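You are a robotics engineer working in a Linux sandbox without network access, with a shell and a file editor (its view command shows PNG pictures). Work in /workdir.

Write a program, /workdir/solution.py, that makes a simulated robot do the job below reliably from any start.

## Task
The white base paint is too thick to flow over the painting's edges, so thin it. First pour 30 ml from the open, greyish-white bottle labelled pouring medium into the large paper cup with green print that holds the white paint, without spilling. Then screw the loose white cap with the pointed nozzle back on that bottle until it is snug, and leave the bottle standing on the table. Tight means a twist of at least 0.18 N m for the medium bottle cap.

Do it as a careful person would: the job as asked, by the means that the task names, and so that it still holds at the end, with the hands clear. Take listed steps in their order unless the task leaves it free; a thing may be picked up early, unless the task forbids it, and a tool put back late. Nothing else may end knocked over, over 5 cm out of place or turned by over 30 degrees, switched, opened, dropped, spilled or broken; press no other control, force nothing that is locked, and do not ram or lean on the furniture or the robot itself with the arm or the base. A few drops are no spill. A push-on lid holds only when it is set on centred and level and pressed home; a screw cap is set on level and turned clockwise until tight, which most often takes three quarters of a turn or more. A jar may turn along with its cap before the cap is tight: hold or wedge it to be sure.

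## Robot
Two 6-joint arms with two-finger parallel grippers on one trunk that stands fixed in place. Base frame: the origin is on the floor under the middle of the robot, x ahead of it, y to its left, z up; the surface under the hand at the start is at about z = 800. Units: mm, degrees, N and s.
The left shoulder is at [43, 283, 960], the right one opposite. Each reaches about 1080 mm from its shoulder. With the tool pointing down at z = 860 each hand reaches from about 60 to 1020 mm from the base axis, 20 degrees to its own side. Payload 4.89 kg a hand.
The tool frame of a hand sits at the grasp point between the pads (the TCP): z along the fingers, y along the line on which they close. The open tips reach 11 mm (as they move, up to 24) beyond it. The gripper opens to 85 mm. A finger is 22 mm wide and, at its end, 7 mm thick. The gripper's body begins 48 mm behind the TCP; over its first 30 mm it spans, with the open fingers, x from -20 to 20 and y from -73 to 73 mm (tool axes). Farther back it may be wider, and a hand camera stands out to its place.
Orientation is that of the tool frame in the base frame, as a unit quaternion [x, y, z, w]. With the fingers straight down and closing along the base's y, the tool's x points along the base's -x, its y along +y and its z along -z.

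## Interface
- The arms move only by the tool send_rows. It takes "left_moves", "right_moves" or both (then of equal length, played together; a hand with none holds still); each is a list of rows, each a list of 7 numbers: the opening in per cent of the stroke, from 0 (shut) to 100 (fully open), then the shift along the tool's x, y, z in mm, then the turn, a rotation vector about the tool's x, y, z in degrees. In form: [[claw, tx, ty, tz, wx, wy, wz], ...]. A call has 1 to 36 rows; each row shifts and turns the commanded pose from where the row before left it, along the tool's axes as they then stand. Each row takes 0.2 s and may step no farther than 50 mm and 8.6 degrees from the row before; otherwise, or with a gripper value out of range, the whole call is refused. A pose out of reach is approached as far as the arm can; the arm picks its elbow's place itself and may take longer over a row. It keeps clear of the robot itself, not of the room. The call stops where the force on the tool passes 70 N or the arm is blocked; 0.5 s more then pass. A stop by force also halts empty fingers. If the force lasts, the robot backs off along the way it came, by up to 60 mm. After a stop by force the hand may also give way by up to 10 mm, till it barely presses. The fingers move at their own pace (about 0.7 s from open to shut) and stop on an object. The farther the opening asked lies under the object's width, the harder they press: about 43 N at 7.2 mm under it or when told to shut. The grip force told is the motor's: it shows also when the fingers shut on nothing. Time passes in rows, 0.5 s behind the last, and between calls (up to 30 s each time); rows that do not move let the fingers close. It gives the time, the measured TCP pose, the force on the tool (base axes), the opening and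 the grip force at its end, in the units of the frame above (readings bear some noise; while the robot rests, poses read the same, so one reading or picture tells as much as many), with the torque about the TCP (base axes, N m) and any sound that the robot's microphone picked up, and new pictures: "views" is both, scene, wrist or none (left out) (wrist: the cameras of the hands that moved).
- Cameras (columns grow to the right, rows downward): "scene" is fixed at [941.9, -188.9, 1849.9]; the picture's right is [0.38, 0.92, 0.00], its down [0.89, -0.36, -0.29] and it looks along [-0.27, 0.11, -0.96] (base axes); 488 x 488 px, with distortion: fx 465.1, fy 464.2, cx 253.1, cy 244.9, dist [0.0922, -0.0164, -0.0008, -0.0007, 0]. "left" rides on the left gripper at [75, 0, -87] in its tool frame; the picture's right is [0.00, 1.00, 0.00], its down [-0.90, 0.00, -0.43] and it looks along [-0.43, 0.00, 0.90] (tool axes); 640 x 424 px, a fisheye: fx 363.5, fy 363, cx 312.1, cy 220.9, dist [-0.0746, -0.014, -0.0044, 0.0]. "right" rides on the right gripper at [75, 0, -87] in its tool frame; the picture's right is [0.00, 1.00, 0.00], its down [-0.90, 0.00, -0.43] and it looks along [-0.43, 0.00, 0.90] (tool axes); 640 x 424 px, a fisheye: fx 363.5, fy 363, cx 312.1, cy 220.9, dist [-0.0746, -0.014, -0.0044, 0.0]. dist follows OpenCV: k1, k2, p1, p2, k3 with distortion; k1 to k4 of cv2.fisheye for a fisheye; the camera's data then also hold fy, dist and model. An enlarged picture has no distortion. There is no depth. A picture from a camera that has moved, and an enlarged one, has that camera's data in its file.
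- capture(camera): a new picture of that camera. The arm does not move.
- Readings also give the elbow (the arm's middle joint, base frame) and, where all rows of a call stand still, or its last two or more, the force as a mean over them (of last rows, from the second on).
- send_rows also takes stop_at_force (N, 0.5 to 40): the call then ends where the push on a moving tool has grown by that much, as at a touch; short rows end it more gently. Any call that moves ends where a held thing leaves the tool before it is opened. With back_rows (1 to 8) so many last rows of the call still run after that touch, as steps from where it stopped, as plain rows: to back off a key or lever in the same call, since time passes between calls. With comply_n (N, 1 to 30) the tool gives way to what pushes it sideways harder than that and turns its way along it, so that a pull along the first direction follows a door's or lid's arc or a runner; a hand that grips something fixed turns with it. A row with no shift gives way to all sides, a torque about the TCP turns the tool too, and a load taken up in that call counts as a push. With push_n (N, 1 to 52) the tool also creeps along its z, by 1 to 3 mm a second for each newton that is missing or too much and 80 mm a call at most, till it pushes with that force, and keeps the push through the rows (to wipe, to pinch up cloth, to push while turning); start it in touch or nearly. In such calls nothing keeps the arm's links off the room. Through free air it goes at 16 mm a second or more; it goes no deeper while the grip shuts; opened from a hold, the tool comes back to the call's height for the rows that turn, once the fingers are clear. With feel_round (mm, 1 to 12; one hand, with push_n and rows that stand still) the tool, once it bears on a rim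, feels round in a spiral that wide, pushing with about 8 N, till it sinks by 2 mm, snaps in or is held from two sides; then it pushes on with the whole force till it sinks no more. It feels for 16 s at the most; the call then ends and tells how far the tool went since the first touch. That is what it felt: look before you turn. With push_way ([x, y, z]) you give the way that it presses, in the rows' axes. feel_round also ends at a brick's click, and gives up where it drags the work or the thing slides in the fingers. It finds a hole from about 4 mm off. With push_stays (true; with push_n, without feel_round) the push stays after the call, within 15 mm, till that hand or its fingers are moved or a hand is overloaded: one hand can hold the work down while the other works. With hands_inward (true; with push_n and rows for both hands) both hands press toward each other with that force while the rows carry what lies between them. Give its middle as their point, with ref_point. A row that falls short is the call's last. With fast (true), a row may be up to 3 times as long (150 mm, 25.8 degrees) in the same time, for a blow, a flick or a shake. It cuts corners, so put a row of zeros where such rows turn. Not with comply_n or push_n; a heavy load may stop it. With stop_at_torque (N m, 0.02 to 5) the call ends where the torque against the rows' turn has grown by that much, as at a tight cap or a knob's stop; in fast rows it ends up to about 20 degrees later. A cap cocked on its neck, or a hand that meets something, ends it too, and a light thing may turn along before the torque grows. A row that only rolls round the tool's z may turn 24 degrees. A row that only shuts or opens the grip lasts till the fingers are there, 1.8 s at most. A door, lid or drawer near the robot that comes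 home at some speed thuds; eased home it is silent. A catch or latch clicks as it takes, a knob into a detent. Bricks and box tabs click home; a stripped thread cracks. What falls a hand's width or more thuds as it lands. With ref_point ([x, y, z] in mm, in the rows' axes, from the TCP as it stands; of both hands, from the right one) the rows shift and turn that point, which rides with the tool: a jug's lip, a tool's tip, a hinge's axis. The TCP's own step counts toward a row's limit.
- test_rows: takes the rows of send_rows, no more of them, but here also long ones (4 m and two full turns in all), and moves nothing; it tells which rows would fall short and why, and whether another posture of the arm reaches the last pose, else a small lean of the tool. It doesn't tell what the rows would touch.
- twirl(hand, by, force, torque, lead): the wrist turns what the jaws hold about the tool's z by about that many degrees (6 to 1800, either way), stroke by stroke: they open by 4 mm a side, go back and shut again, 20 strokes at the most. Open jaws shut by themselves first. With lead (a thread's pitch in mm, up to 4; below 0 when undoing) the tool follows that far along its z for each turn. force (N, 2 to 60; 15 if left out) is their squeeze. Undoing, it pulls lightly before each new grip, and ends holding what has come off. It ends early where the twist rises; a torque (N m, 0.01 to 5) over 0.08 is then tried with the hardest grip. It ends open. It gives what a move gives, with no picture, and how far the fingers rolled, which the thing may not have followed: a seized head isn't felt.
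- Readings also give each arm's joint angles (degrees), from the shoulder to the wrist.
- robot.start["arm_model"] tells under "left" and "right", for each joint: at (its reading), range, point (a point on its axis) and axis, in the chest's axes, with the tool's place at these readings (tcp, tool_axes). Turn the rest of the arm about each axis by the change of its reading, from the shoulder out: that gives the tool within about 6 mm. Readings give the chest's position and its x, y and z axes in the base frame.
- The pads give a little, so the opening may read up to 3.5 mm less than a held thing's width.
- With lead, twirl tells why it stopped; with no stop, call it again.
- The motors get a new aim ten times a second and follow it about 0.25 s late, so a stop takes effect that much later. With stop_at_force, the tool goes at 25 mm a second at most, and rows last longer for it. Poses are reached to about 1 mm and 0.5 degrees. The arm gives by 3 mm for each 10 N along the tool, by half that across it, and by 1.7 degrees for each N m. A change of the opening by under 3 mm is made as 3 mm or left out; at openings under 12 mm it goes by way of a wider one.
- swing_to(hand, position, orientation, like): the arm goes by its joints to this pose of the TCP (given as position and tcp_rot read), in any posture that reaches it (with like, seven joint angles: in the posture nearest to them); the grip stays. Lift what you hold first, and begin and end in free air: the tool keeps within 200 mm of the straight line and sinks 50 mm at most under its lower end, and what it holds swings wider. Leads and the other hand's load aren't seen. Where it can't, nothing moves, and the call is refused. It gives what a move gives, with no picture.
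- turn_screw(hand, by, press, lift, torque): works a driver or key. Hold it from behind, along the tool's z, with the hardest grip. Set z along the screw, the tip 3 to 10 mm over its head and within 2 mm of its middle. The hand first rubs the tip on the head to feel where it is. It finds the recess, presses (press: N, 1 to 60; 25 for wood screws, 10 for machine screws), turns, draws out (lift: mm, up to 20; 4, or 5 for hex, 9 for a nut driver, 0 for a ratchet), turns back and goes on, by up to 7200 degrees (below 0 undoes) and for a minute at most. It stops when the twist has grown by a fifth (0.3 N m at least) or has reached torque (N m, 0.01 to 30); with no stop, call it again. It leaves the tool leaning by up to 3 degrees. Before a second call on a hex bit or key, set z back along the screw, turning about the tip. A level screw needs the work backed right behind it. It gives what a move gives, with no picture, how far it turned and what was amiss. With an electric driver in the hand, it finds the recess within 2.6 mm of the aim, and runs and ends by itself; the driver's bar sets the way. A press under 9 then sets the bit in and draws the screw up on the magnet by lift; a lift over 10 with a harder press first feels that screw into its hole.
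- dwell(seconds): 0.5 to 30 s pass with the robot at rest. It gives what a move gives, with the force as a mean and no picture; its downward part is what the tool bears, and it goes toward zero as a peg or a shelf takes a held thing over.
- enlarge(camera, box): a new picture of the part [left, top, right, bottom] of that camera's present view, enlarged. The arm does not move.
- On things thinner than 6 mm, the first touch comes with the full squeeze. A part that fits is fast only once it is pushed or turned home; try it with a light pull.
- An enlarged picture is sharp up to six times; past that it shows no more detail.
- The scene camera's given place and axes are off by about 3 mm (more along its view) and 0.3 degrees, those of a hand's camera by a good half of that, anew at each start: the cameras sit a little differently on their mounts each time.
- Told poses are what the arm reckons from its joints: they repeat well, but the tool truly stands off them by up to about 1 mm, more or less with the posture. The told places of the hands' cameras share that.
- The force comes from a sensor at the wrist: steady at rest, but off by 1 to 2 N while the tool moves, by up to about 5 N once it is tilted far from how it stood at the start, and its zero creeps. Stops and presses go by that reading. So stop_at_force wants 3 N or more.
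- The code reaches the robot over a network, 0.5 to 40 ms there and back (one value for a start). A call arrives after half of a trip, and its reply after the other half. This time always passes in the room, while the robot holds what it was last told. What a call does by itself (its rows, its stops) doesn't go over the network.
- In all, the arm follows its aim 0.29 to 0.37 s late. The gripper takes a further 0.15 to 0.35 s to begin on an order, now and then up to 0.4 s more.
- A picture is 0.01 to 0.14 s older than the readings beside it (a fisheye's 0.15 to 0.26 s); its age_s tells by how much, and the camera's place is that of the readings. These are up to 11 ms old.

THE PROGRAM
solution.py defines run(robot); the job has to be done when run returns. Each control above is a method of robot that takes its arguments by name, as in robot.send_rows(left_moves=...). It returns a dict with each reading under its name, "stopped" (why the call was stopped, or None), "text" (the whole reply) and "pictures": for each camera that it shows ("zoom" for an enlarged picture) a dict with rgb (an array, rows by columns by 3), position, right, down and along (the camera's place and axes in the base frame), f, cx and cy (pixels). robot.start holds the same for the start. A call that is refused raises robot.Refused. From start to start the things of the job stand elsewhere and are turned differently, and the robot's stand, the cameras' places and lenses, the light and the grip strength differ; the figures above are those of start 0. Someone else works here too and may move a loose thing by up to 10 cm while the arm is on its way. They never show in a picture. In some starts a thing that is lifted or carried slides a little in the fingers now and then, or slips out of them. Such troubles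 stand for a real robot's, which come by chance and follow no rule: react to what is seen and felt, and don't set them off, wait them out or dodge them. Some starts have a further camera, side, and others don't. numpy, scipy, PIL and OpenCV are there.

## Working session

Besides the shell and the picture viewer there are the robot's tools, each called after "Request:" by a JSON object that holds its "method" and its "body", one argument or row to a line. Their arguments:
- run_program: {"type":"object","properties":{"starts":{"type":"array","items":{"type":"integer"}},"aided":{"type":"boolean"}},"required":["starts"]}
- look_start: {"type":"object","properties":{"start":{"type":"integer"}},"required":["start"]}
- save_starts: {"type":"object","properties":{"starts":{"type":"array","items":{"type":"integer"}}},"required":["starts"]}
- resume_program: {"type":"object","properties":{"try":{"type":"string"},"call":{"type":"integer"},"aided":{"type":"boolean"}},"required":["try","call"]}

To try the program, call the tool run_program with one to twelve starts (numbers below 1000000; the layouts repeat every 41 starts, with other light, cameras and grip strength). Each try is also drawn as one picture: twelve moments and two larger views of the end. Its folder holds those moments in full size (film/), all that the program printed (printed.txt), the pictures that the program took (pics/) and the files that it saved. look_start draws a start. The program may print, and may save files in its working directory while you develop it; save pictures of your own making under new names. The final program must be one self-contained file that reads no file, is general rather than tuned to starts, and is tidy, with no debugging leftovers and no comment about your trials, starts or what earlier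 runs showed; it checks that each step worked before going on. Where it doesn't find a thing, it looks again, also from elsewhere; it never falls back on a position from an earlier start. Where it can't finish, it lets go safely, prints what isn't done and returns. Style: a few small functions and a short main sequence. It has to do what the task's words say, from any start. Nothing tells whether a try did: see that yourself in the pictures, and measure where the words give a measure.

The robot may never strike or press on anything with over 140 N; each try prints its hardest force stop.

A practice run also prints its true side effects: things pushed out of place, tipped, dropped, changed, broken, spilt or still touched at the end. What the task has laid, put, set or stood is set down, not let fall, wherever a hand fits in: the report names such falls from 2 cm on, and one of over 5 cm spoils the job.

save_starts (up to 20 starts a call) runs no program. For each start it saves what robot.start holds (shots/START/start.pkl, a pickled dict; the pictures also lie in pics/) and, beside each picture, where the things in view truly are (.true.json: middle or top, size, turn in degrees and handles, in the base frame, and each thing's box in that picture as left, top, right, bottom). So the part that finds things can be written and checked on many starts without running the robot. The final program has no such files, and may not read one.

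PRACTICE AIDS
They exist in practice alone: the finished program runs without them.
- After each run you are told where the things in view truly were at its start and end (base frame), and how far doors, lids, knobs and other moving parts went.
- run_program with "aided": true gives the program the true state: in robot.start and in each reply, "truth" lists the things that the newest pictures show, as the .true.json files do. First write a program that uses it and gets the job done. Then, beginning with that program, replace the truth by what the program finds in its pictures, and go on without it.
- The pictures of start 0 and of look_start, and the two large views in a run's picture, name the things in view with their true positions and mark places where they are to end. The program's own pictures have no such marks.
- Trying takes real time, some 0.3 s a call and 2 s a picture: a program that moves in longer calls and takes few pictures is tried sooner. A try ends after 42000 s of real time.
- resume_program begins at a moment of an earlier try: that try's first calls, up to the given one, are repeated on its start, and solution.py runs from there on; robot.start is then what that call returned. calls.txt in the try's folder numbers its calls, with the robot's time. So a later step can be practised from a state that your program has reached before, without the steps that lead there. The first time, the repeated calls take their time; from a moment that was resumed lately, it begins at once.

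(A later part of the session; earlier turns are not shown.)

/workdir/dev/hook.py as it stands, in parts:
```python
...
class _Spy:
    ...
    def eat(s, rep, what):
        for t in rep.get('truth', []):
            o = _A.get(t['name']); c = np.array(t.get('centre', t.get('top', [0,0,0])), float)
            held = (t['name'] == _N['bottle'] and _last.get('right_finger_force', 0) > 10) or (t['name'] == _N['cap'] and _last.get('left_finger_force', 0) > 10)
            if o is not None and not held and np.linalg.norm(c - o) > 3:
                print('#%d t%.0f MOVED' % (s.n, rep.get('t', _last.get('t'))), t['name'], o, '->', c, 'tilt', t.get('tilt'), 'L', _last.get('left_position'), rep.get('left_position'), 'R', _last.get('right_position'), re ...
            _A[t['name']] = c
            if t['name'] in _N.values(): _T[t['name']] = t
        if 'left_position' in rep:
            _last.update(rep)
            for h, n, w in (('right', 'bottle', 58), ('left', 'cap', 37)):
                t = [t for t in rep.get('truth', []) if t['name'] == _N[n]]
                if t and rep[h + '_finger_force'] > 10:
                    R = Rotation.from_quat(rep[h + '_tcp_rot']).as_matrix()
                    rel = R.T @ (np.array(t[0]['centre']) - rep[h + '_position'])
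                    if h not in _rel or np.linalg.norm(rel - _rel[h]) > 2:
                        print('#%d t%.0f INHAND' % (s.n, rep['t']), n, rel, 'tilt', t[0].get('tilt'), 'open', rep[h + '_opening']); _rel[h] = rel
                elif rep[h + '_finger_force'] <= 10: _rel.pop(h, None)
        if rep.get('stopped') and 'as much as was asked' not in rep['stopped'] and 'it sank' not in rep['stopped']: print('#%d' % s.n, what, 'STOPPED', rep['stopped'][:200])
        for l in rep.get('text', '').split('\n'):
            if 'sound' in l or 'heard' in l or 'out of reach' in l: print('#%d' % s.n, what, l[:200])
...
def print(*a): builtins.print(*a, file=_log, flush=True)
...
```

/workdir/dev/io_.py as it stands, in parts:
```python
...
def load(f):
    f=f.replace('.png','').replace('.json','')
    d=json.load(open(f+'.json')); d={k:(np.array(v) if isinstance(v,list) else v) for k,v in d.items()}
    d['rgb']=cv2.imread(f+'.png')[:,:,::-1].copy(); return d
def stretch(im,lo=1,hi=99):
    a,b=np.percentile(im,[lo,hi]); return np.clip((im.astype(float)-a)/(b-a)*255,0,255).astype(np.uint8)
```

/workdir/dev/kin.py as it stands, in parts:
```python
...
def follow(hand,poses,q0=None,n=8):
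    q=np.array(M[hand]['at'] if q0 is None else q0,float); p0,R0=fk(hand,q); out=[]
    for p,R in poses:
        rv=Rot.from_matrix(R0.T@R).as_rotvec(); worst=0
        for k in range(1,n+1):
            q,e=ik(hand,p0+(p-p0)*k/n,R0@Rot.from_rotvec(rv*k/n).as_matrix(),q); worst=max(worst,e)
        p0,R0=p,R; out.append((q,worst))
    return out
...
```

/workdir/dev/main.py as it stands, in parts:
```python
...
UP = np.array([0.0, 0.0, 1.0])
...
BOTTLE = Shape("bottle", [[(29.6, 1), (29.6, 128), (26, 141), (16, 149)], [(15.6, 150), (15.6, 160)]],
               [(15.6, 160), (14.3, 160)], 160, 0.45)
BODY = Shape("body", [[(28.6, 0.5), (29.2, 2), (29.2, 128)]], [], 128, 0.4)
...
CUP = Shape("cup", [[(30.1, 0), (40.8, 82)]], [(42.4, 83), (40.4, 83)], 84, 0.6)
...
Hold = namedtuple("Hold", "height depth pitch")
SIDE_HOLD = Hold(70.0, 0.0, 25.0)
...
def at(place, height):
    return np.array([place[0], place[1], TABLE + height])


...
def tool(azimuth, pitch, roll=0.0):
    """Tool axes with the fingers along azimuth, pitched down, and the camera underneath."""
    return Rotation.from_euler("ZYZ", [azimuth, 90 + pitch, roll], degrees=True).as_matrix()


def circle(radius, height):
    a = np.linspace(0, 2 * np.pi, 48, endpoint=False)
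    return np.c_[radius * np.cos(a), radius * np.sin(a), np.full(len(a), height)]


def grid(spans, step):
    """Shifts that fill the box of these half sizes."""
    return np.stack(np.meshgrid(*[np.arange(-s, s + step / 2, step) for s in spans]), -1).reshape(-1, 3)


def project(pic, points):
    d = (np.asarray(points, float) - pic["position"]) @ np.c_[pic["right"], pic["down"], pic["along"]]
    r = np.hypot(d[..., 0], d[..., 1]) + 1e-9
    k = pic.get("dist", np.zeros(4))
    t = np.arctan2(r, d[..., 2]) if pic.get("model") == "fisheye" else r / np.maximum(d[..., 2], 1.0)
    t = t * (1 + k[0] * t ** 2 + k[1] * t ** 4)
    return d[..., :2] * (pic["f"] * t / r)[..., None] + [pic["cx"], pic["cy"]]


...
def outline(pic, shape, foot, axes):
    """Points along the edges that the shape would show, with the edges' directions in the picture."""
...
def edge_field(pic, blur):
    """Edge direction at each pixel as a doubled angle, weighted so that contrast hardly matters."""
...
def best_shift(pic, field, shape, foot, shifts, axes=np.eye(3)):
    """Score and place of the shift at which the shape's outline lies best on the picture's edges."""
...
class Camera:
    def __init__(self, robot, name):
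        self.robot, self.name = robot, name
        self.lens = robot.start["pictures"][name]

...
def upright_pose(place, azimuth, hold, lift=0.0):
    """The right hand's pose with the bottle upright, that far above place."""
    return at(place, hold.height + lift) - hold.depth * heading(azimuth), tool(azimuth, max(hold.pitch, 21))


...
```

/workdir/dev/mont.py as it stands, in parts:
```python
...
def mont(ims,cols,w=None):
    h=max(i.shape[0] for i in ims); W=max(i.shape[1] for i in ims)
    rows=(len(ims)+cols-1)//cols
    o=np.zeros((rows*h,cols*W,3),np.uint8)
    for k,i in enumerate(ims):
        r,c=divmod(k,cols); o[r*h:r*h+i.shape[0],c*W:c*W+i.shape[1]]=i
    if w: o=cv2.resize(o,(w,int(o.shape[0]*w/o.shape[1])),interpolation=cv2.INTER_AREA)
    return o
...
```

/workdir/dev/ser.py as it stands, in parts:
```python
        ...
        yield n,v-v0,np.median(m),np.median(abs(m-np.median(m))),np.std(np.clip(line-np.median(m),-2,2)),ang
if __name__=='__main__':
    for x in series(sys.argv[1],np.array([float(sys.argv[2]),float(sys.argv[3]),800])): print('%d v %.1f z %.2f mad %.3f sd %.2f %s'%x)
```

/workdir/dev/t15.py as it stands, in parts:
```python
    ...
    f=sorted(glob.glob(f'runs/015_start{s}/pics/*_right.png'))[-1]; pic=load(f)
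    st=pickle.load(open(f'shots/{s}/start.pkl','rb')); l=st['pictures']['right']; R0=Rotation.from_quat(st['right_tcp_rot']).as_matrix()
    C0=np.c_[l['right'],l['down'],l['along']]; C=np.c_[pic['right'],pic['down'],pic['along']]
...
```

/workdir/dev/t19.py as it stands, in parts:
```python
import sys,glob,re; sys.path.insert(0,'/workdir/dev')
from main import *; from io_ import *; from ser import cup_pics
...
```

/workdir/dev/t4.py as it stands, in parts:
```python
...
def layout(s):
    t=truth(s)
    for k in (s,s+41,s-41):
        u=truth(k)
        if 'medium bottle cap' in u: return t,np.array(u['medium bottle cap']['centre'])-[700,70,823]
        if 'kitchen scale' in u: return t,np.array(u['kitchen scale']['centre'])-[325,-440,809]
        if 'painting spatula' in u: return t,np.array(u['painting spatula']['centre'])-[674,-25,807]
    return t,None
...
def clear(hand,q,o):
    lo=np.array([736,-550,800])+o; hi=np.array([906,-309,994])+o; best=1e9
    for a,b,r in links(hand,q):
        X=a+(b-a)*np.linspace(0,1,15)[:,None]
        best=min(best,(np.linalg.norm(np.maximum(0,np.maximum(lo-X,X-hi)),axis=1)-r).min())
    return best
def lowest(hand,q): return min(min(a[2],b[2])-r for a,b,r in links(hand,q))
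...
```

```bash
cd /workdir; grep -h ' hold s' runs/019_start10/log.txt | cut -c1-125 | awk 'NR<7 || NR>10'; sed -n '/^#7[0-9] /p;/^#8[0-9] /p' runs/019_start10/log.txt | cut -c1-150 | head -20; sed -n '28,92p' runs/019_start10/calls.txt | grep -v enlarge | tr '\n' ';'
```

```text
#26 hold s 1.08 [90.   3.5 47. ] was [90.5  3.  47. ] err [ 0.5 -0.3  2.5] tilt 0 0
#28 hold s 1.17 [91.   2.5 46. ] was [90.5  3.  47. ] err [0.7 0.2 2.8] tilt 1 1
#118 hold s 0.71 [69.  1. 23.] was [70.  0. 25.] err [4.7 0.4 2.7] tilt 2 1
#122 hold s 0.85 [73.5 -2.  27. ] was [70.  0. 25.] err [ 1.7 -0.2  1.3] tilt 54 54
#126 hold s 0.94 [72.5 -4.  28.5] was [70.  0. 25.] err [0.2 0.2 1.9] tilt 53 54
#130 hold s 0.86 [73.  -4.  28.5] was [70.  0. 25.] err [ 0.2 -0.1  2. ] tilt 56 56
#150 hold s 0.93 [73. -4. 29.] was [70.  0. 25.] err [0.3 0.  1.1] tilt 68 69
#154 hold s 0.97 [73.  -3.5 28.5] was [70.  0. 25.] err [0.2 0.  1.2] tilt 71 71
#158 hold s 0.80 [75.  -2.5 32.5] was [70.  0. 25.] err [ 1.5  0.1 -1. ] tilt 71 74
#162 hold s 0.81 [75.5 -1.  30.5] was [75.  -2.5 32.5] err [ 3.  -0.2 -1.7] tilt 76 77
#166 hold s 0.90 [73.  -4.  28.5] was [75.  -2.5 32.5] err [-0.5 -0.1  1.5] tilt 78 78
#170 hold s 0.96 [73.  -3.5 28. ] was [75.  -2.5 32.5] err [1.1 0.2 1.6] tilt 81 81
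#174 hold s 0.88 [73.  -4.  28.5] was [73.  -3.5 28. ] err [-0.1  0.4  1.1] tilt 75 75
#178 hold s 0.96 [72.5 -4.  28. ] was [73.  -3.5 28. ] err [-0.   0.1  2.2] tilt 76 76
#182 hold s 1.04 [75.5  1.5 31. ] was [73.  -3.5 28. ] err [0.9 0.4 0.8] tilt 76 76
#186 hold s 1.05 [75.   1.5 30.5] was [73.  -3.5 28. ] err [0.3 0.3 1.8] tilt 78 77
#190 hold s 1.11 [75.5  1.5 33.5] was [73.  -3.5 28. ] err [0.8 0.2 2.2] tilt 77 77
#194 hold s 1.07 [76.   2.  33.5] was [75.5  1.5 33.5] err [0.4 0.5 1.1] tilt 78 79
#198 hold s 1.04 [76.   2.  33.5] was [75.5  1.5 33.5] err [ 1.1 -0.1  2. ] tilt 79 80
#202 hold s 1.04 [76.5  2.  33.5] was [75.5  1.5 33.5] err [0.3 0.1 1. ] tilt 80 81
#206 hold s 1.00 [76.   2.  33.5] was [75.5  1.5 33.5] err [0.9 0.2 1.9] tilt 81 81
#210 hold s 0.90 [75.   3.5 27.5] was [75.5  1.5 33.5] err [0.3 0.  1.2] tilt 85 84
#213 hold s 0.73 [73.5  5.5 26.5] was [75.   3.5 27.5] err [3.3 0.2 2.5] tilt 1 1
#215 hold s 0.89 [80.  5. 29.] was [75.   3.5 27.5] err [ 3.6 -0.1  0. ] tilt 1 2
#71 fit bottle s 0.10 at [ 990.2 -290.3  800. ] moved 23 err [ 551.2 -488.3] cam z 1097
#73 fit bottle s 0.38 at [ 909.1 -272.3  800. ] moved 2 err [ 470.1 -470.3] cam z 1097
#74 fit bottle s 0.22 at [ 943.2 -346.6  800. ] moved 8 err [ 504.2 -544.6] cam z 1097
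#75 fit bottle s 0.23 at [1040.4 -312.9  800. ] moved 1 err [ 601.4 -510.9] cam z 1097
#76 fit bottle s 0.20 at [1057.  -177.8  800. ] moved 1 err [ 618.  -375.8] cam z 1097
#77 fit bottle s 0.17 at [1056.6 -232.8  800. ] moved 1 err [ 617.6 -430.8] cam z 1097
#83 fit bottle s 0.43 at [ 908.9 -222.6  800. ] moved 1 err [ 469.9 -420.6] cam z 1251
#84 fit bottle s 0.43 at [826.7 -91.3 800. ] moved 2 err [ 387.7 -289.3] cam z 1251
#85 fit bottle s 0.34 at [849.1 -88.1 800. ] moved 9 err [ 410.1 -286.1] cam z 1251
#86 fit bottle s 0.24 at [1077.9   34.6  800. ] moved 1 err [ 638.9 -163.4] cam z 1251
#87 fit bottle s 0.23 at [934.5 108.5 800. ] moved 1 err [495.5 -89.5] cam z 1251
#88 send_rows right hand out of reach, approached as far as the arm can: row 5 (row 5: the arm would meet the other arm; short by 27.0 mm and 0.0 degr
28 29.5 s capture;29 31.4 s send_rows;30 34.2 s send_rows;31 35.6 s send_rows;32 37.5 s send_rows;33 38.7 s send_rows;48 42.0 s test_rows;49 47.3 s send_rows;52 47.7 s test_rows;53 52.3 s send_rows;68 55.1 s test_rows;69 55.1 s test_rows;70 59.6 s send_rows;78 63.5 s send_rows;88 66.8 s send_rows;89 66.8 s test_rows;90 72.0 s send_rows;
```

```bash
cd /workdir; grep -E '^#(5[0-9]|6[0-9]|9[0-9]|10[0-9]|11[0-5]) ' runs/019_start10/log.txt | cut -c1-120 | head -40; ls runs/019_start10/pics | grep png | sed -n '34,50p' | tr '\n' ' '
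```

```text
#50 fit cup s 0.81 at [ 870.5 -101.   800. ] moved 11 err [1.5 0. ] cam z 1139
#51 fit cup s 0.88 at [ 870.1 -103.1  800. ] moved 2 err [ 1.1 -2.1] cam z 1139
#51 vol 145.9 cup 870.50 -101.00
#63 fit bottle s 0.42 at [912.2 127.4 800. ] moved 0 err [473.2 -70.6] cam z 2212
#64 fit bottle s 0.84 at [431.4 200.5 800. ] moved 4 err [-7.6  2.5] cam z 2212
#65 fit bottle s 0.47 at [1007.2 -274.8  800. ] moved 3 err [ 568.2 -472.8] cam z 2212
#66 fit bottle s 0.35 at [711.6 401.3 800. ] moved 2 err [272.6 203.3] cam z 2212
#67 fit bottle s 0.32 at [ 760.8 -350.1  800. ] moved 1 err [ 321.8 -548.1] cam z 2212
#100 fit cup s 1.26 at [860.6 -95.9 800. ] moved 2 err [-8.4  5.1] cam z 2212
#101 fit cup s 0.36 at [ 853.6 -362.8  800. ] moved 4 err [ -15.4 -261.8] cam z 2212
#102 fit cup s 0.31 at [553.3 145.7 800. ] moved 1 err [-315.7  246.7] cam z 2212
#103 fit cup s 0.33 at [687.2 406.6 800. ] moved 1 err [-181.8  507.6] cam z 2212
#104 fit cup s 0.25 at [846.2 312.6 800. ] moved 1 err [-22.8 413.6] cam z 2212
#107 fit cup s 0.85 at [ 869.9 -102.9  800. ] moved 12 err [ 0.9 -1.9] cam z 1137
#108 fit cup s 0.85 at [ 869.8 -103.2  800. ] moved 0 err [ 0.8 -2.2] cam z 1137
#108 vol 140.9 cup 869.90 -102.90
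#111 fit bottle s 0.80 at [440.8 199.3 800. ] moved 1 err [1.8 1.3] cam z 1098
#113 fit bottle s 0.85 at [436.8 196.2 800. ] moved 5 err [-2.2 -1.8] cam z 873
#115 t92 INHAND bottle [-7.9 -0.6 -6.7] tilt 0 open 56.8
053_zoom.png 054_zoom.png 058_zoom.png 059_zoom.png 063_zoom.png 064_zoom.png 065_zoom.png 066_zoom.png 067_zoom.png 068_zoom.png 069_zoom.png 070_zoom.png 071_zoom.png 072_zoom.png 073_zoom.png 074_zoom.png 075_zoom.png 
```

```bash
cd /workdir; cat > dev/t20.py <<'E'
import sys,glob,pickle,time; sys.path.insert(0,'/workdir/dev')
from main import *; from io_ import *
def frames(d):
    s=int(d.split('start')[-1]); S=pickle.load(open(f'/workdir/shots/{s}/start.pkl','rb')); st=S['pictures']['right']
    R0=Rotation.from_quat(S['right_tcp_rot']).as_matrix(); mount=R0.T@np.c_[st['right'],st['down'],st['along']]; mp=R0.T@(np.array(st['position'])-S['right_position'])
    for f in sorted(glob.glob(d+'/pics/*right.png'))[3:]:
        p=load(f); R=Rotation.from_matrix(np.c_[p['right'],p['down'],p['along']]@np.linalg.inv(mount)).as_matrix()
        yield f[-13:-10],p,p['position']-R@mp,R
def fh(pic, tcp, tool_axes, hold, stages):
    for spans, turn, step, blur in stages:
        field, found = edge_field(pic, blur), []
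        for pitch in hold.pitch + np.arange(-turn, turn + step / 2, step):
            axes = tool_axes @ tool(0, pitch).T
            foot = tcp + axes @ [hold.depth, 0, -hold.height]
            score, foot = best_shift(pic, field, BODY, foot, grid(spans, step), axes)
            depth, _, rise = axes.T @ (foot - tcp)
            found.append((score, Hold(-rise, depth, pitch)))
        score, hold = max(found)
    return score, hold
if __name__=='__main__':
  for d in sys.argv[1:]:
    for n,p,tcp,R in list(frames(d))[:30:2]:
        h0=SIDE_HOLD; h1=h0._replace(height=88); out=[]
        for h,st in ((h0,(([4,2,5],4,1.0,1.5),([1,2,1],1,.5,1.2))),(h1,(([10,2,26],18,2.0,2),([2,2,3],2,0.5,1.25))),(h1,(([10,2,26],18,2.0,4),([3,2,4],4,1,1.5),([1,2,1],1,.5,1.2))),(h1,(([10,2,26],18,2.0,3),([3,2,4],4,1,1.5),([1,2,1],1,.5,1.2)))):
            t=time.process_time(); s,hh=fh(p,tcp,R,h,st); out.append('%.2f %5.1f %4.1f %4.1f %.1fs'%(s,*hh,time.process_time()-t))
        print(n,' | '.join(out))
E
python3 dev/t20.py runs/020_start16 runs/019_start2 runs/019_start10
```

```text
071 0.55  66.5 -5.0 25.0 0.1s | 0.69  73.0 10.0 21.5 0.2s | 0.58  66.5 -5.5 25.0 0.2s | 0.58  66.5 -5.5 25.0 0.2s
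081 0.56  71.5  5.0 26.0 0.1s | 0.65  72.0  7.0 24.0 0.3s | 0.61  66.5 -5.5 25.5 0.2s | 0.61  66.5 -5.5 25.5 0.2s
091 0.56  71.5  5.0 26.0 0.1s | 0.64  71.5  6.5 22.5 0.3s | 0.59  66.0 -6.0 26.5 0.3s | 0.64  71.5  6.5 22.5 0.2s
101 0.56  71.5  5.0 26.5 0.1s | 0.64  72.0  7.0 24.0 0.3s | 0.63  66.5 -5.5 25.5 0.2s | 0.63  66.5 -5.5 25.5 0.2s
111 0.61  71.5  5.0 27.0 0.1s | 0.65  72.0  6.5 25.0 0.3s | 0.56  76.0  8.0 33.5 0.2s | 0.56  76.0  8.0 33.5 0.2s
121 0.61  71.5  5.0 26.5 0.1s | 0.65  73.0  9.0 24.5 0.3s | 0.58  76.0  8.0 33.5 0.3s | 0.56  75.0  6.0 34.5 0.3s
130 0.60  71.5  5.0 26.5 0.1s | 0.65  70.0  8.5 24.0 0.3s | 0.58  78.0 11.5 33.5 0.2s | 0.58  78.0 11.5 33.5 0.2s
140 0.63  71.5  5.0 27.0 0.1s | 0.70  70.0  8.5 24.0 0.3s | 0.56  76.5 10.0 33.0 0.2s | 0.67  71.5  6.5 22.5 0.2s
149 0.65  71.5  5.0 26.0 0.1s | 0.59  75.0  6.0 35.0 0.3s | 0.59  74.5  7.5 31.5 0.2s | 0.59  74.5  7.5 31.5 0.2s
158 0.60  71.5  5.0 26.5 0.1s | 0.69  72.5  8.0 25.0 0.2s | 0.57  77.5 12.0 32.5 0.2s | 0.68  72.5  8.0 25.0 0.2s
168 0.62  71.5  5.0 26.5 0.1s | 0.69  72.5  8.5 24.0 0.2s | 0.68  72.5  8.0 24.0 0.2s | 0.68  72.5  8.0 24.0 0.2s
177 0.62  71.0  5.0 25.0 0.1s | 0.63  72.0  8.5 21.0 0.2s | 0.57  77.5 11.0 34.0 0.2s | 0.69  71.5  6.5 22.5 0.2s
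186 0.60  71.5  5.0 27.0 0.1s | 0.63  72.0  8.5 21.0 0.2s | 0.58  76.5 11.5 31.5 0.3s | 0.65  72.0  6.5 25.0 0.2s
195 0.61  71.0  5.0 25.0 0.1s | 0.64  72.0  8.5 21.0 0.2s | 0.58  77.0 11.0 33.0 0.2s | 0.58  77.0 11.0 33.0 0.2s
204 0.60  71.0  5.0 26.0 0.1s | 0.62  72.0  8.5 21.0 0.2s | 0.56  77.5 12.0 32.5 0.2s | 0.56  77.5 12.0 32.5 0.2s
071 0.92  71.5  0.5 27.0 0.1s | 0.83  73.5  4.0 27.0 0.2s | 0.80  72.0  2.0 25.0 0.2s | 0.80  72.0  2.0 25.0 0.2s
081 0.83  71.5  0.5 27.0 0.1s | 0.80  73.5  4.5 25.5 0.2s | 0.81  73.5  4.5 25.5 0.2s | 0.81  73.5  4.5 25.5 0.2s
091 0.84  71.5  0.5 26.5 0.1s | 0.82  73.0  4.0 24.0 0.2s | 0.82  73.5  4.5 26.0 0.2s | 0.82  73.5  4.5 26.0 0.2s
101 0.84  71.5  1.0 25.5 0.1s | 0.79  73.5  4.5 26.0 0.2s | 0.79  73.5  4.5 26.0 0.2s | 0.79  73.5  4.5 26.0 0.2s
111 0.83  72.0  0.5 28.5 0.1s | 0.75  73.5  4.5 25.5 0.2s | 0.75  73.5  4.5 25.5 0.2s | 0.75  73.5  4.5 25.5 0.2s
121 0.84  72.0  1.0 28.0 0.1s | 0.78  71.5  2.0 23.0 0.3s | 0.46 112.5  5.0 14.5 0.2s | 0.82  71.0 -0.0 26.0 0.2s
131 0.83  72.0  0.5 28.5 0.1s | 0.76  72.5  4.0 24.0 0.2s | 0.83  72.0  1.0 28.0 0.2s | 0.83  72.0  1.0 28.0 0.2s
140 0.84  72.5  1.5 28.5 0.1s | 0.76  71.5  2.0 23.5 0.3s | 0.64 111.5  2.0 27.5 0.3s | 0.84  72.0  1.0 28.0 0.2s
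149 0.84  72.0  1.0 28.0 0.1s | 0.74  71.5  2.0 23.5 0.3s | 0.64 111.5  2.0 27.5 0.3s | 0.76  71.0  0.5 25.0 0.2s
159 0.89  72.0  1.0 28.0 0.1s | 0.74  73.0  4.0 25.5 0.3s | 0.65 111.5  2.0 27.0 0.3s | 0.89  72.0  1.0 28.0 0.3s
167 0.91  71.5  0.5 27.0 0.1s | 0.84  73.5  4.0 27.0 0.3s | 0.88  71.5  1.0 26.0 0.2s | 0.80  72.0  2.0 25.0 0.2s
133 0.66  72.0  1.5 22.5 0.1s | 0.71  71.5  0.5 23.5 0.3s | 0.67  69.0 -0.0 23.5 0.2s | 0.67  69.0 -0.0 23.5 0.2s
143 0.92  73.0 -4.0 28.0 0.1s | 0.93  73.0 -4.0 27.5 0.3s | 0.92  73.0 -4.0 28.0 0.2s | 0.92  73.0 -4.0 28.0 0.2s
153 0.88  73.0 -4.5 29.0 0.1s | 0.87  73.0 -4.0 28.5 0.3s | 0.88  73.0 -4.5 29.0 0.2s | 0.88  73.0 -4.5 29.0 0.2s
163 0.90  73.0 -4.0 28.0 0.1s | 0.91  73.0 -4.0 28.5 0.3s | 0.90  73.0 -4.0 28.0 0.2s | 0.90  73.0 -4.0 28.0 0.2s
172 0.98  73.0 -4.0 28.0 0.1s | 0.96  73.0 -4.0 28.5 0.2s | 0.98  73.0 -4.0 28.0 0.2s | 0.98  73.0 -4.0 28.0 0.2s
182 0.99  73.0 -4.0 28.0 0.1s | 0.96  73.0 -4.0 28.0 0.2s | 0.99  73.0 -4.0 28.0 0.2s | 0.99  73.0 -4.0 28.0 0.2s
191 0.95  73.0 -4.0 28.0 0.1s | 0.94  73.0 -4.0 28.0 0.2s | 0.95  73.0 -4.0 28.0 0.2s | 0.95  73.0 -4.0 28.0 0.2s
200 0.97  73.0 -4.0 28.0 0.1s | 0.96  73.0 -4.0 27.5 0.2s | 0.97  73.0 -4.0 28.0 0.2s | 0.97  73.0 -4.0 28.0 0.2s
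209 0.97  75.5  2.0 30.0 0.1s | 1.03  75.5  1.0 31.5 0.2s | 1.03  75.5  1.5 31.0 0.2s | 1.03  75.5  1.5 31.0 0.2s
219 0.72  76.0  4.0 29.0 0.1s | 1.10  76.0  1.5 33.5 0.3s | 1.09  76.0  1.5 33.5 0.2s | 1.09  76.0  1.5 33.5 0.2s
228 0.78  75.5  2.5 30.0 0.1s | 1.06  76.0  1.5 33.5 0.3s | 1.05  76.0  1.5 33.5 0.2s | 1.04  76.5  2.0 33.5 0.2s
237 0.78  75.5  2.5 30.0 0.1s | 1.04  76.5  1.5 34.0 0.3s | 1.04  76.5  1.5 34.0 0.2s | 1.04  76.5  1.5 34.0 0.2s
245 0.71  75.5  3.0 29.0 0.1s | 0.74  76.5  5.0 29.0 0.3s | 0.72  74.0  6.0 25.5 0.2s | 0.72  74.0  6.0 25.5 0.2s
```

```bash
cd /workdir; python3 - <<'E'
import sys,glob; sys.path.insert(0,'dev')
from t20 import *; from mont import mont; from dr import draw
ims=[]
for d,k,h in (('runs/020_start16',12,Hold(70,0,25)),('runs/019_start2',8,Hold(70,0,25)),('runs/019_start10',10,Hold(72,-4,28))):
    n,p,tcp,R=list(frames(d))[k]; axes=R@tool(0,h.pitch).T; foot=tcp+axes@[h.depth,0,-h.height]
    im=cv2.resize(stretch(p['rgb'],2,99)[:,:,::-1],None,fx=2.2,fy=2.2,interpolation=cv2.INTER_CUBIC)
    for u in project(p,outline(p,BODY,foot,axes)[0])[::2]: cv2.circle(im,(int((u[0]+.5)*2.2),int((u[1]+.5)*2.2)),1,(0,0,255),-1)
    ims.append(im[90:800,410:930])
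cv2.imwrite('v/b.png',mont(ims,3))
E
```

```text
(no output)
```

View /workdir/v/b.png

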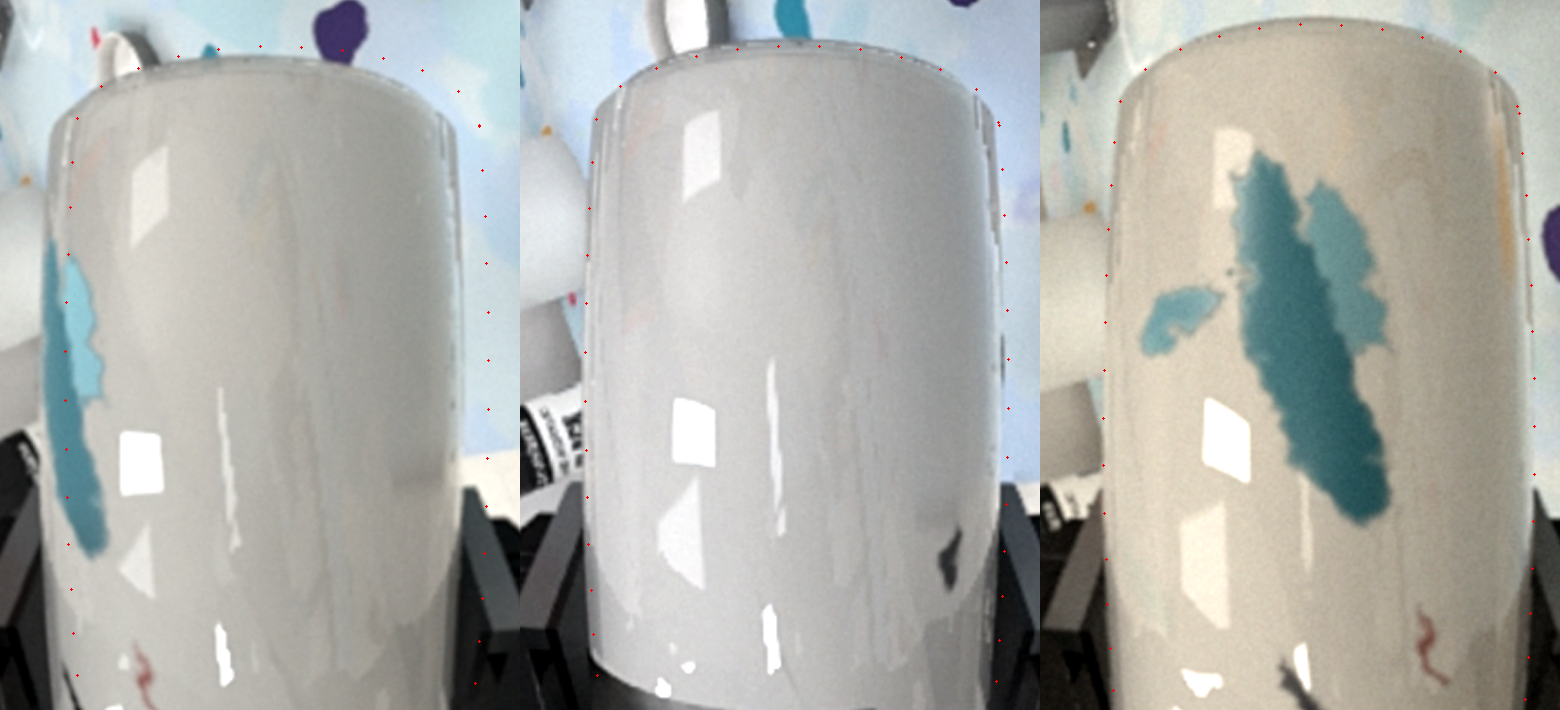

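```bash
cd /workdir; cat > dev/t21.py <<'E'
from t20 import *
V={'near':(0,(([3,5,4],3,1.0,1.6),([1,1,1],1,.5,1.2))),
   'far2':(18,(([10,5,26],18,2.0,2.5),([2,2,3],3,1,1.5),([1,1,1],1,.5,1.2))),
   'far1.5':(18,(([9,4.5,27],18,1.5,2.2),([2,1,2],2,.5,1.2))),
   'nearfar':(0,(([10,5,26],18,2.0,3),([3,2,4],4,1,1.5),([1,1,1],1,.5,1.2)))}
for d in sys.argv[1:]:
    F=list(frames(d))[:40:2]
    for k,(dh,st) in V.items():
        t=time.process_time(); r=np.array([(lambda s,h:[s,*h])(*fh(p,tcp,R,SIDE_HOLD._replace(height=70+dh),st)) for n,p,tcp,R in F])
        print(d[-8:],k,'%.2fs'%((time.process_time()-t)/len(F)),'min',r.min(0).round(2),'max',r.max(0).round(2),'med',np.median(r,0).round(2))
E
cd dev; python3 t21.py ../runs/020_start16 ../runs/019_start2 ../runs/019_start12 ../runs/019_start10
```

```text
_start16 near 0.08s min [ 0.29 68.5  -1.   24.5 ] max [ 0.33 69.5   1.   28.  ] med [ 0.3 68.5 -0.5 26.5]
_start16 far2 0.35s min [ 0.28 67.   -4.5  23.  ] max [ 0.41 72.5   7.   29.  ] med [ 0.35 71.5   5.   26.  ]
_start16 far1.5 0.82s min [ 0.31 69.5   1.   20.5 ] max [ 0.37 71.5   5.   28.5 ] med [ 0.33 69.5   1.   23.  ]
_start16 nearfar 0.35s min [ 0.26 67.   -5.   23.5 ] max [ 0.42 72.5   8.   37.  ] med [ 0.31 71.5   6.   25.25]
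9_start2 near 0.09s min [ 0.83 71.5   0.5  25.5 ] max [ 0.92 72.5   1.5  28.5 ] med [ 0.84 71.5   1.   27.  ]
9_start2 far2 0.34s min [ 0.81 71.5   0.5  25.5 ] max [ 0.91 72.    1.5  28.5 ] med [ 0.84 71.5   0.5  27.  ]
9_start2 far1.5 0.80s min [ 0.73 71.5   1.   24.5 ] max [ 0.89 73.    2.5  29.  ] med [ 0.76 72.5   2.5  27.  ]
9_start2 nearfar 0.34s min [ 0.81 71.5   0.5  25.5 ] max [ 0.91 72.5   1.5  28.5 ] med [ 0.84 71.5   0.5  27.  ]
_start12 near 0.08s min [ 0.47 70.5  -0.   26.  ] max [ 0.98 71.5   4.   29.  ] med [ 0.86 71.    4.   27.5 ]
_start12 far2 0.34s min [ 0.76 71.    3.5  22.5 ] max [ 0.85 77.    9.   30.  ] med [ 0.81 73.    8.   27.  ]
_start12 far1.5 0.81s min [ 0.82 70.5   3.5  25.  ] max [ 1.  74.5  5.  31. ] med [ 0.91 71.    4.5  26.  ]
_start12 nearfar 0.32s min [ 0.76 70.5   1.5  24.5 ] max [ 0.91 77.    9.   31.  ] med [ 0.83 72.5   6.   28.  ]
_start10 near 0.07s min [ 0.67 69.   -4.   23.5 ] max [ 0.98 75.    4.   29.  ] med [ 0.88 73.   -4.   28.  ]
_start10 far2 0.33s min [ 0.66 72.5  -1.   27.5 ] max [ 1. 78.  5. 33.] med [ 0.86 75.   -1.   29.  ]
_start10 far1.5 0.88s min [ 0.73 71.   -4.   27.  ] max [ 1.09 76.5   5.   34.  ] med [ 0.97 73.   -4.   28.  ]
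_start10 nearfar 0.39s min [ 0.67 69.   -4.   23.5 ] max [ 1.06 76.5   6.   34.  ] med [ 0.97 75.   -1.   29.  ]
```

```bash
cd /workdir/dev; cat > t21.py <<'E'
from t20 import *
def fh(pic, tcp, tool_axes, hold, stages):
    pitch, offset = hold.pitch, np.array([hold.depth, 0, -hold.height])
    for spans, turn, step, blur in stages:
        field, found = edge_field(pic, blur), []
        for p in pitch + np.arange(-turn, turn + step / 2, step):
            axes = tool_axes @ tool(0, p).T
            score, foot = best_shift(pic, field, BODY, tcp + axes @ offset, grid(spans, step), axes)
            found.append((score, p, axes.T @ (foot - tcp)))
        score, pitch, offset = max(found, key=lambda f: f[0])
    return score, (-offset[2], offset[0], pitch, offset[1])
V={'near':(0,(([3,5,4],3,1.0,1.6),([1,1,1],1,.5,1.2))),
   'far2':(18,(([10,5,26],18,2.0,2.5),([3,1,3],3,1,1.5),([1,1,1],1,.5,1.2))),
   'far1.5':(18,(([9,4.5,27],18,1.5,2.2),([2,1,2],2,.5,1.2))),
   'nearfar':(0,(([10,5,26],18,2.0,3),([4,2,4],4,1,1.5),([1,1,1],1,.5,1.2)))}
for d in sys.argv[1:]:
    F=list(frames(d))[:40:2]
    for k,(dh,st) in V.items():
        t=time.process_time(); r=np.array([(lambda s,h:[s,*h])(*fh(p,tcp,R,SIDE_HOLD._replace(height=70+dh),st)) for n,p,tcp,R in F])
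        print(d[-8:],k,'%.2fs'%((time.process_time()-t)/len(F)),'min',r.min(0).round(2),'max',r.max(0).round(2),'med',np.median(r,0).round(2))
E
python3 t21.py ../runs/020_start16 ../runs/019_start2 ../runs/019_start12 ../runs/019_start10
```

```text
_start16 near 0.10s min [ 0.85 68.5  -1.   25.   -3.5 ] max [ 0.94 68.5  -0.5  26.5  -3.5 ] med [ 0.89 68.5  -1.   26.   -3.5 ]
_start16 far2 0.40s min [ 0.75 67.5  -1.   23.   -4.5 ] max [ 0.95 70.    2.5  30.   -3.5 ] med [ 0.84 68.75 -0.   26.   -3.5 ]
_start16 far1.5 0.91s min [ 0.78 69.5   1.   22.   -4.5 ] max [ 0.86 70.    3.   26.   -3.5 ] med [ 0.83 70.    2.5  25.   -4.5 ]
_start16 nearfar 0.38s min [ 0.75 67.5  -1.   23.   -4.  ] max [ 0.93 70.    2.   30.5  -3.5 ] med [ 0.79 69.75  0.5  28.   -4.  ]
9_start2 near 0.09s min [ 0.83 71.    0.   24.   -1.  ] max [ 0.9 72.5  2.  28.5 -0.5] med [ 0.84 72.    1.5  27.   -1.  ]
9_start2 far2 0.36s min [ 0.81 71.   -0.   25.   -1.  ] max [ 0.91 72.5   2.5  28.5  -0.5 ] med [ 0.84 72.    1.5  27.   -1.  ]
9_start2 far1.5 0.94s min [ 0.79 71.5   1.   24.5  -1.5 ] max [ 0.9 74.   4.  29.5 -1. ] med [ 0.82 72.5   2.5  26.5  -1.  ]
9_start2 nearfar 0.37s min [ 0.81 71.   -0.   25.   -1.  ] max [ 0.91 72.5   2.   28.5  -0.5 ] med [ 0.84 72.    1.5  27.5  -1.  ]
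_start12 near 0.08s min [ 0.6 70.5 -1.5 26.  -1.5] max [ 0.98 71.5   4.   29.    0.  ] med [ 0.86 71.    4.   27.5   0.  ]
_start12 far2 0.39s min [ 0.77 70.5   3.5  24.5  -1.  ] max [ 0.9 75.   9.  31.   0. ] med [ 0.83 73.    6.5  27.5  -0.5 ]
_start12 far1.5 0.90s min [ 0.82 70.5   3.5  25.   -0.  ] max [ 1.  74.5  5.  31.   0. ] med [ 0.91 71.    4.5  26.   -0.  ]
_start12 nearfar 0.38s min [ 0.7 70.5  3.5 24.5 -0.5] max [ 0.97 77.    8.5  34.    1.  ] med [ 0.9 72.   5.  27.5 -0. ]
_start10 near 0.09s min [ 0.67 69.   -4.   23.5  -1.  ] max [ 0.98 75.    4.   29.    0.  ] med [ 0.88 73.   -4.   28.   -0.  ]
_start10 far2 0.41s min [ 0.65 71.   -2.   29.   -1.  ] max [ 1.05 78.    5.   33.    0.  ] med [ 0.87 75.5  -0.5  29.   -1.  ]
_start10 far1.5 0.97s min [ 0.73 71.   -4.   27.   -0.5 ] max [ 1.09 76.5   5.   34.    0.  ] med [ 0.97 73.   -4.   28.   -0.  ]
_start10 nearfar 0.39s min [ 0.68 69.5  -4.5  22.5  -0.  ] max [ 1.09 76.5   6.   34.    0.  ] med [ 0.97 73.   -4.   28.    0.  ]
```

```bash
cd /workdir/dev; cat > t22.py <<'E'
import sys; sys.path.insert(0,'/workdir/dev')
import t4, kin
from main import *
def pp(cup, hold, tilt, P, az=-25, lips=([0, 40, 60, 90, 110], [210, 110, 60, 25, 20]), back=10):
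    pitch = np.interp(tilt, [0, 70], [hold.pitch, P])
    t, p, h = np.radians([tilt, pitch, hold.pitch])
    roll = np.arccos(np.clip((np.cos(t) - np.sin(h) * np.sin(p)) / (np.cos(h) * np.cos(p)), -1, 1))
    axes = tool(az, pitch, -np.degrees(roll))
    bottle = axes @ tool(0, hold.pitch).T
    ahead = bottle[:, 2] * [1, 1, 0] / np.sin(t)
    lip = at(cup, CUP.height + np.interp(tilt, *lips))
    lip = lip - ahead * np.interp(tilt, [0, 60], [70, back]) + UP * max(0, 0.7 * (hold.height - 75))
    mouth = lip - 15.6 * (np.cos(t) * ahead - np.sin(t) * UP)
    return mouth - bottle @ [hold.depth, 0, BOTTLE.height - hold.height], axes, bottle
def box(x,y,z): return np.stack(np.meshgrid(*[np.linspace(*r,9) for r in (x,y,z)]),-1).reshape(-1,3)
G=np.vstack([box((-20,20),(-73,73),(-78,-48))]+[box((-12,12),(-w,w),(z,z)) for z,w in ((-40,68),(-30,62),(-20,52),(0,40),(20,38))]+[circle(45,z) for z in range(-280,-78,10)]+[box((45,90),(-25,25),(-115,-80))])
def dcup(X,cup):
    r=np.linalg.norm(X[:,:2]-cup[:2],axis=1); z=X[:,2]-800
    return np.hypot(np.maximum(r-np.interp(z,[0,84],[31,43]),0),np.maximum(z-84,0)).min()
cup=np.array([850.,-100,800])
for hold in (Hold(70,0,25),Hold(62,0,25),Hold(85,0,35),Hold(95,0,35),Hold(85,0,15)):
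  for P,lips,back in ((35,([0, 40, 60, 90, 110], [210, 110, 60, 25, 20]),10),(8,([0, 40, 60, 90, 110], [210, 110, 60, 25, 20]),10),(8,([0, 45, 65, 90], [220, 115, 65, 32]),14)):
    out=[]
    for t in (1,20,35,45,55,65,75,85,95,105):
        tcp,R,B=pp(cup,hold,t,P,lips=lips,back=back); X=tcp+G@R.T
        foot=tcp+B@[hold.depth,0,-hold.height]; Y=foot+np.vstack([circle(29.6,z) for z in range(0,142,7)]+[circle(15.6,160)])@B.T
        out.append('%2.0f/%2.0f/%3.0f'%(dcup(X,cup),dcup(Y,cup),min(X[:,2].min(),Y[:,2].min())-800))
    print(tuple(hold),P,' '.join(out))
for s in range(0,41,3):
    t,o=t4.layout(s); C=np.array(t['large white paint cup']['centre']); o=np.zeros(3) if o is None else o
    res=kin.follow('right',[upright_pose(C+[-190,-60,0],0,SIDE_HOLD,140)]+[pp(C,SIDE_HOLD,t,8)[:2] for t in (1,30,55,75,95,110)],n=4)
    print(s,C[:2],'err %.1f'%max(e for q,e in res),'clear',[int(t4.clear('right',q,o)) for q,e in res],'low',[int(t4.lowest('right',q)-800) for q,e in res],res[-2][0].round())
E
python3 t22.py
```

```text
(70, 0, 25) 35 98/50/131 53/47/ 89 38/50/ 67 29/42/ 58 25/29/ 53 30/21/ 58 39/19/ 72 46/14/ 79 52/12/ 87 59/13/ 97
(70, 0, 25) 8 95/50/131 55/47/ 89 18/50/ 67  7/42/ 58  0/29/ 53  6/21/ 48 19/19/ 50 30/14/ 56 35/12/ 63 41/13/ 76
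(70, 0, 25) 8 102/59/141 69/53/102 33/61/ 83 22/57/ 76  9/46/ 71  8/33/ 59 21/29/ 59 32/22/ 64 39/20/ 72 47/24/ 86
(62, 0, 25) 35 90/50/131 48/47/ 89 37/50/ 67 32/42/ 58 30/29/ 53 37/21/ 58 46/19/ 72 52/14/ 78 58/12/ 88 66/13/ 97
(62, 0, 25) 8 89/50/131 48/47/ 89 16/50/ 67  6/42/ 58  1/29/ 52 12/21/ 45 26/19/ 48 36/14/ 56 41/12/ 64 47/13/ 78
(62, 0, 25) 8 96/59/141 61/53/102 29/61/ 83 20/57/ 76  8/46/ 70 14/33/ 55 28/29/ 57 39/22/ 63 46/20/ 72 54/24/ 88
(85, 0, 35) 35 118/56/138 71/50/ 96 46/54/ 74 35/47/ 65 23/35/ 60 20/28/ 65 27/26/ 79 35/21/ 87 43/19/ 95 55/20/104
(85, 0, 35) 8 119/56/138 75/50/ 96 39/54/ 74 13/47/ 65  0/35/ 60  0/28/ 62  0/25/ 61  8/21/ 65 16/19/ 69 25/20/ 79
(85, 0, 35) 8 129/66/148 88/56/109 55/65/ 90 31/62/ 83 12/52/ 78  0/39/ 73  0/35/ 70 12/29/ 73 22/27/ 77 34/31/ 90
(95, 0, 35) 35 135/63/145 86/52/103 57/58/ 81 43/52/ 72 27/41/ 67 21/34/ 72 26/32/ 86 31/28/ 95 39/26/101 52/27/111
(95, 0, 35) 8 136/63/145 90/52/103 54/58/ 81 27/52/ 72  5/41/ 67  0/34/ 72  0/32/ 71  3/28/ 73 12/26/ 75 23/27/ 84
(95, 0, 35) 8 146/73/155 103/59/116 70/69/ 97 45/67/ 90 22/57/ 85  6/45/ 83  2/42/ 80  4/36/ 81 16/34/ 83 28/38/ 95
(85, 0, 15) 35 121/56/138 73/50/ 96 46/54/ 74 35/47/ 65 21/35/ 60 18/28/ 65 26/26/ 79 33/21/ 88 39/19/ 93 45/20/104
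(85, 0, 15) 8 100/56/138 70/50/ 96 34/54/ 74 21/47/ 65  8/35/ 60  8/28/ 61 18/26/ 61 26/21/ 64 32/19/ 69 38/20/ 79
(85, 0, 15) 8 107/66/148 83/56/109 48/65/ 90 35/62/ 83 23/52/ 78 11/39/ 71 20/35/ 70 30/29/ 72 37/27/ 78 45/31/ 89
0 [863.   6.] err 0.0 clear [245, 138, 127, 126, 122, 122, 126] low [174, 173, 82, 18, 1, 13, 32] [ 26.  68.   0.  62. 208. 140. -90.]
3 [865.  11.] err 0.0 clear [217, 109, 99, 102, 101, 102, 109] low [174, 173, 82, 19, 1, 13, 32] [ 26.  68.   0.  61. 207. 140. -90.]
6 [871. -43.] err 0.0 clear [172, 69, 57, 55, 52, 52, 57] low [173, 171, 80, 18, 0, 13, 31] [ 22.  66.   0.  67. 212. 136. -91.]
9 [816.  20.] err 0.0 clear [253, 142, 132, 133, 130, 130, 135] low [175, 175, 83, 19, 1, 14, 32] [ 28.  65.   0.  70. 211. 143. -89.]
12 [873. -33.] err 0.0 clear [218, 113, 104, 106, 105, 106, 113] low [173, 171, 80, 18, 0, 13, 31] [ 22.  66.   0.  66. 210. 137. -91.]
15 [863. -64.] err 0.0 clear [198, 97, 86, 85, 81, 82, 87] low [173, 170, 80, 18, 0, 13, 31] [ 20.  64.   0.  72. 214. 135. -91.]
18 [ 894. -136.] err 0.0 clear [163, 70, 58, 56, 52, 53, 59] low [172, 167, 78, 17, 0, 13, 31] [ 14.  63.   0.  73. 216. 128. -93.]
21 [828.  27.] err 0.0 clear [251, 139, 130, 132, 130, 130, 136] low [175, 175, 83, 19, 1, 14, 32] [ 28.  66.   0.  67. 209. 143. -89.]
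24 [874. -83.] err 0.0 clear [177, 78, 67, 65, 61, 61, 66] low [172, 169, 79, 17, 0, 13, 31] [ 18.  64.   0.  72. 215. 133. -92.]
27 [850. -76.] err 0.0 clear [236, 135, 125, 125, 121, 122, 128] low [173, 170, 80, 17, 0, 13, 31] [ 20.  62.   0.  76. 217. 134. -92.]
30 [862. -63.] err 0.0 clear [200, 98, 87, 86, 83, 83, 89] low [173, 170, 80, 18, 0, 13, 31] [ 20.  64.   0.  72. 214. 135. -91.]
33 [866. -30.] err 0.0 clear [184, 79, 68, 68, 64, 65, 70] low [173, 171, 81, 18, 0, 13, 31] [ 23.  66.   0.  67. 211. 137. -91.]
36 [921. -87.] err 0.0 clear [176, 80, 68, 65, 61, 60, 65] low [172, 168, 79, 17, 0, 13, 31] [ 17.  68.   0.  61. 209. 131. -92.]
39 [879. -45.] err 0.0 clear [165, 62, 51, 49, 46, 46, 52] low [173, 170, 80, 18, 0, 13, 31] [ 21.  66.   0.  66. 211. 136. -91.]
```

```bash
cd /workdir/dev; cat > t21.py <<'E'
from t20 import *
def fit_hold(pic, tcp, tool_axes, hold, spans, turn, step):
    field, found = edge_field(pic, 1 + 0.7 * step), []
    for pitch in hold.pitch + np.arange(-turn, turn + step / 2, step):
        axes = tool_axes @ tool(0, pitch).T
        foot = tcp + axes @ [hold.depth, 0, -hold.height]
        score, foot = best_shift(pic, field, BODY, foot, grid(spans, step), axes)
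        depth, _, rise = axes.T @ (foot - tcp)
        found.append((score, Hold(-rise, depth, pitch)))
    return max(found)
for d in sys.argv[1:]:
    hold=SIDE_HOLD; out=[]; t=time.process_time(); F=list(frames(d))
    for n,p,tcp,R in F:
        v=(p,tcp,R)
        still=fit_hold(*v,hold,[0,5,0],0,1)[0]
        far=fit_hold(*v,hold._replace(height=hold.height+18),[10,5,26],18,2)[1]
        s,seen=max(fit_hold(*v,h,[4,5,4],4,1) for h in (hold,far))
        ch=s>still+.15
        out.append('%d'%(100*(s-still))+('*%s(%.2f %.0f %.0f %.0f)'%(n,s,*seen) if ch else ''))
        if ch: hold=seen
    print(d,'%.2fs'%((time.process_time()-t)/len(F)),' '.join(out))
E
python3 t21.py ../runs/020_start16 ../runs/019_start2 ../runs/019_start12 ../runs/019_start10; for s in 6 7 8 9 10 11 12 13 14 15; do python3 t21.py ../runs/015_start$s; done 2>&1 | cut -c1-250
```

```text
../runs/020_start16 0.58s 22*071(0.85 69 -0 25) 8 10 2 9 9 9 6 2 7 7 5 7 5 3 0 11 8 3 11 5 4 5 6 8 7 8 11 4 3 10 4 1 4 4 8 4 5 2 10 6 5 7 6 2 4 3 1 9 1 12 5 3 4 2 5 1 5 6 0 0 1 0 0 0 2 10
../runs/019_start2 0.54s 22*071(0.89 72 1 27) 0 0 0 0 0 2 1 6 2 3 5 7 5 5 6 5 6 7 6 0 4
../runs/019_start12 0.56s 48*071(0.89 71 5 24) 10 10 11 18*091(0.83 71 3 27) 0 1 31*106(0.94 72 5 28) 0 0 0 2 0 2 1 14 13 16*154(0.97 71 5 26) 0 22*162(0.90 74 4 30) 0
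../runs/019_start10 0.53s 11 54*138(0.96 73 -4 28) 0 0 0 0 0 0 0 0 0 0 0 0 0 0 63*209(1.06 76 2 31) 2 31*219(1.14 76 2 33) 1 2 0 0 26*241(1.07 75 2 30) 12 25*247(0.94 79 3 29)
Traceback (most recent call last):
  File "/workdir/dev/t21.py", line 21, in <module>
    print(d,'%.2fs'%((time.process_time()-t)/len(F)),' '.join(out))
                     ~~~~~~~~~~~~~~~~~~~~~~~^~~~~~~
ZeroDivisionError: float division by zero
Traceback (most recent call last):
  File "/workdir/dev/t21.py", line 21, in <module>
    print(d,'%.2fs'%((time.process_time()-t)/len(F)),' '.join(out))
                     ~~~~~~~~~~~~~~~~~~~~~~~^~~~~~~
ZeroDivisionError: float division by zero
Traceback (most recent call last):
  File "/workdir/dev/t21.py", line 21, in <module>
    print(d,'%.2fs'%((time.process_time()-t)/len(F)),' '.join(out))
                     ~~~~~~~~~~~~~~~~~~~~~~~^~~~~~~
ZeroDivisionError: float division by zero
Traceback (most recent call last):
  File "/workdir/dev/t21.py", line 21, in <module>
    print(d,'%.2fs'%((time.process_time()-t)/len(F)),' '.join(out))
                     ~~~~~~~~~~~~~~~~~~~~~~~^~~~~~~
ZeroDivisionError: float division by zero
Traceback (most recent call last):
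  File "/workdir/dev/t21.py", line 21, in <module>
    print(d,'%.2fs'%((time.process_time()-t)/len(F)),' '.join(out))
                     ~~~~~~~~~~~~~~~~~~~~~~~^~~~~~~
ZeroDivisionError: float division by zero
Traceback (most recent call last):
  File "/workdir/dev/t21.py", line 21, in <module>
    print(d,'%.2fs'%((time.process_time()-t)/len(F)),' '.join(out))
                     ~~~~~~~~~~~~~~~~~~~~~~~^~~~~~~
ZeroDivisionError: float division by zero
Traceback (most recent call last):
  File "/workdir/dev/t21.py", line 21, in <module>
    print(d,'%.2fs'%((time.process_time()-t)/len(F)),' '.join(out))
                     ~~~~~~~~~~~~~~~~~~~~~~~^~~~~~~
ZeroDivisionError: float division by zero
Traceback (most recent call last):
  File "/workdir/dev/t21.py", line 21, in <module>
    print(d,'%.2fs'%((time.process_time()-t)/len(F)),' '.join(out))
                     ~~~~~~~~~~~~~~~~~~~~~~~^~~~~~~
ZeroDivisionError: float division by zero
Traceback (most recent call last):
  File "/workdir/dev/t21.py", line 21, in <module>
    print(d,'%.2fs'%((time.process_time()-t)/len(F)),' '.join(out))
                     ~~~~~~~~~~~~~~~~~~~~~~~^~~~~~~
ZeroDivisionError: float division by zero
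Traceback (most recent call last):
  File "/workdir/dev/t21.py", line 21, in <module>
    print(d,'%.2fs'%((time.process_time()-t)/len(F)),' '.join(out))
                     ~~~~~~~~~~~~~~~~~~~~~~~^~~~~~~
ZeroDivisionError: float division by zero
```

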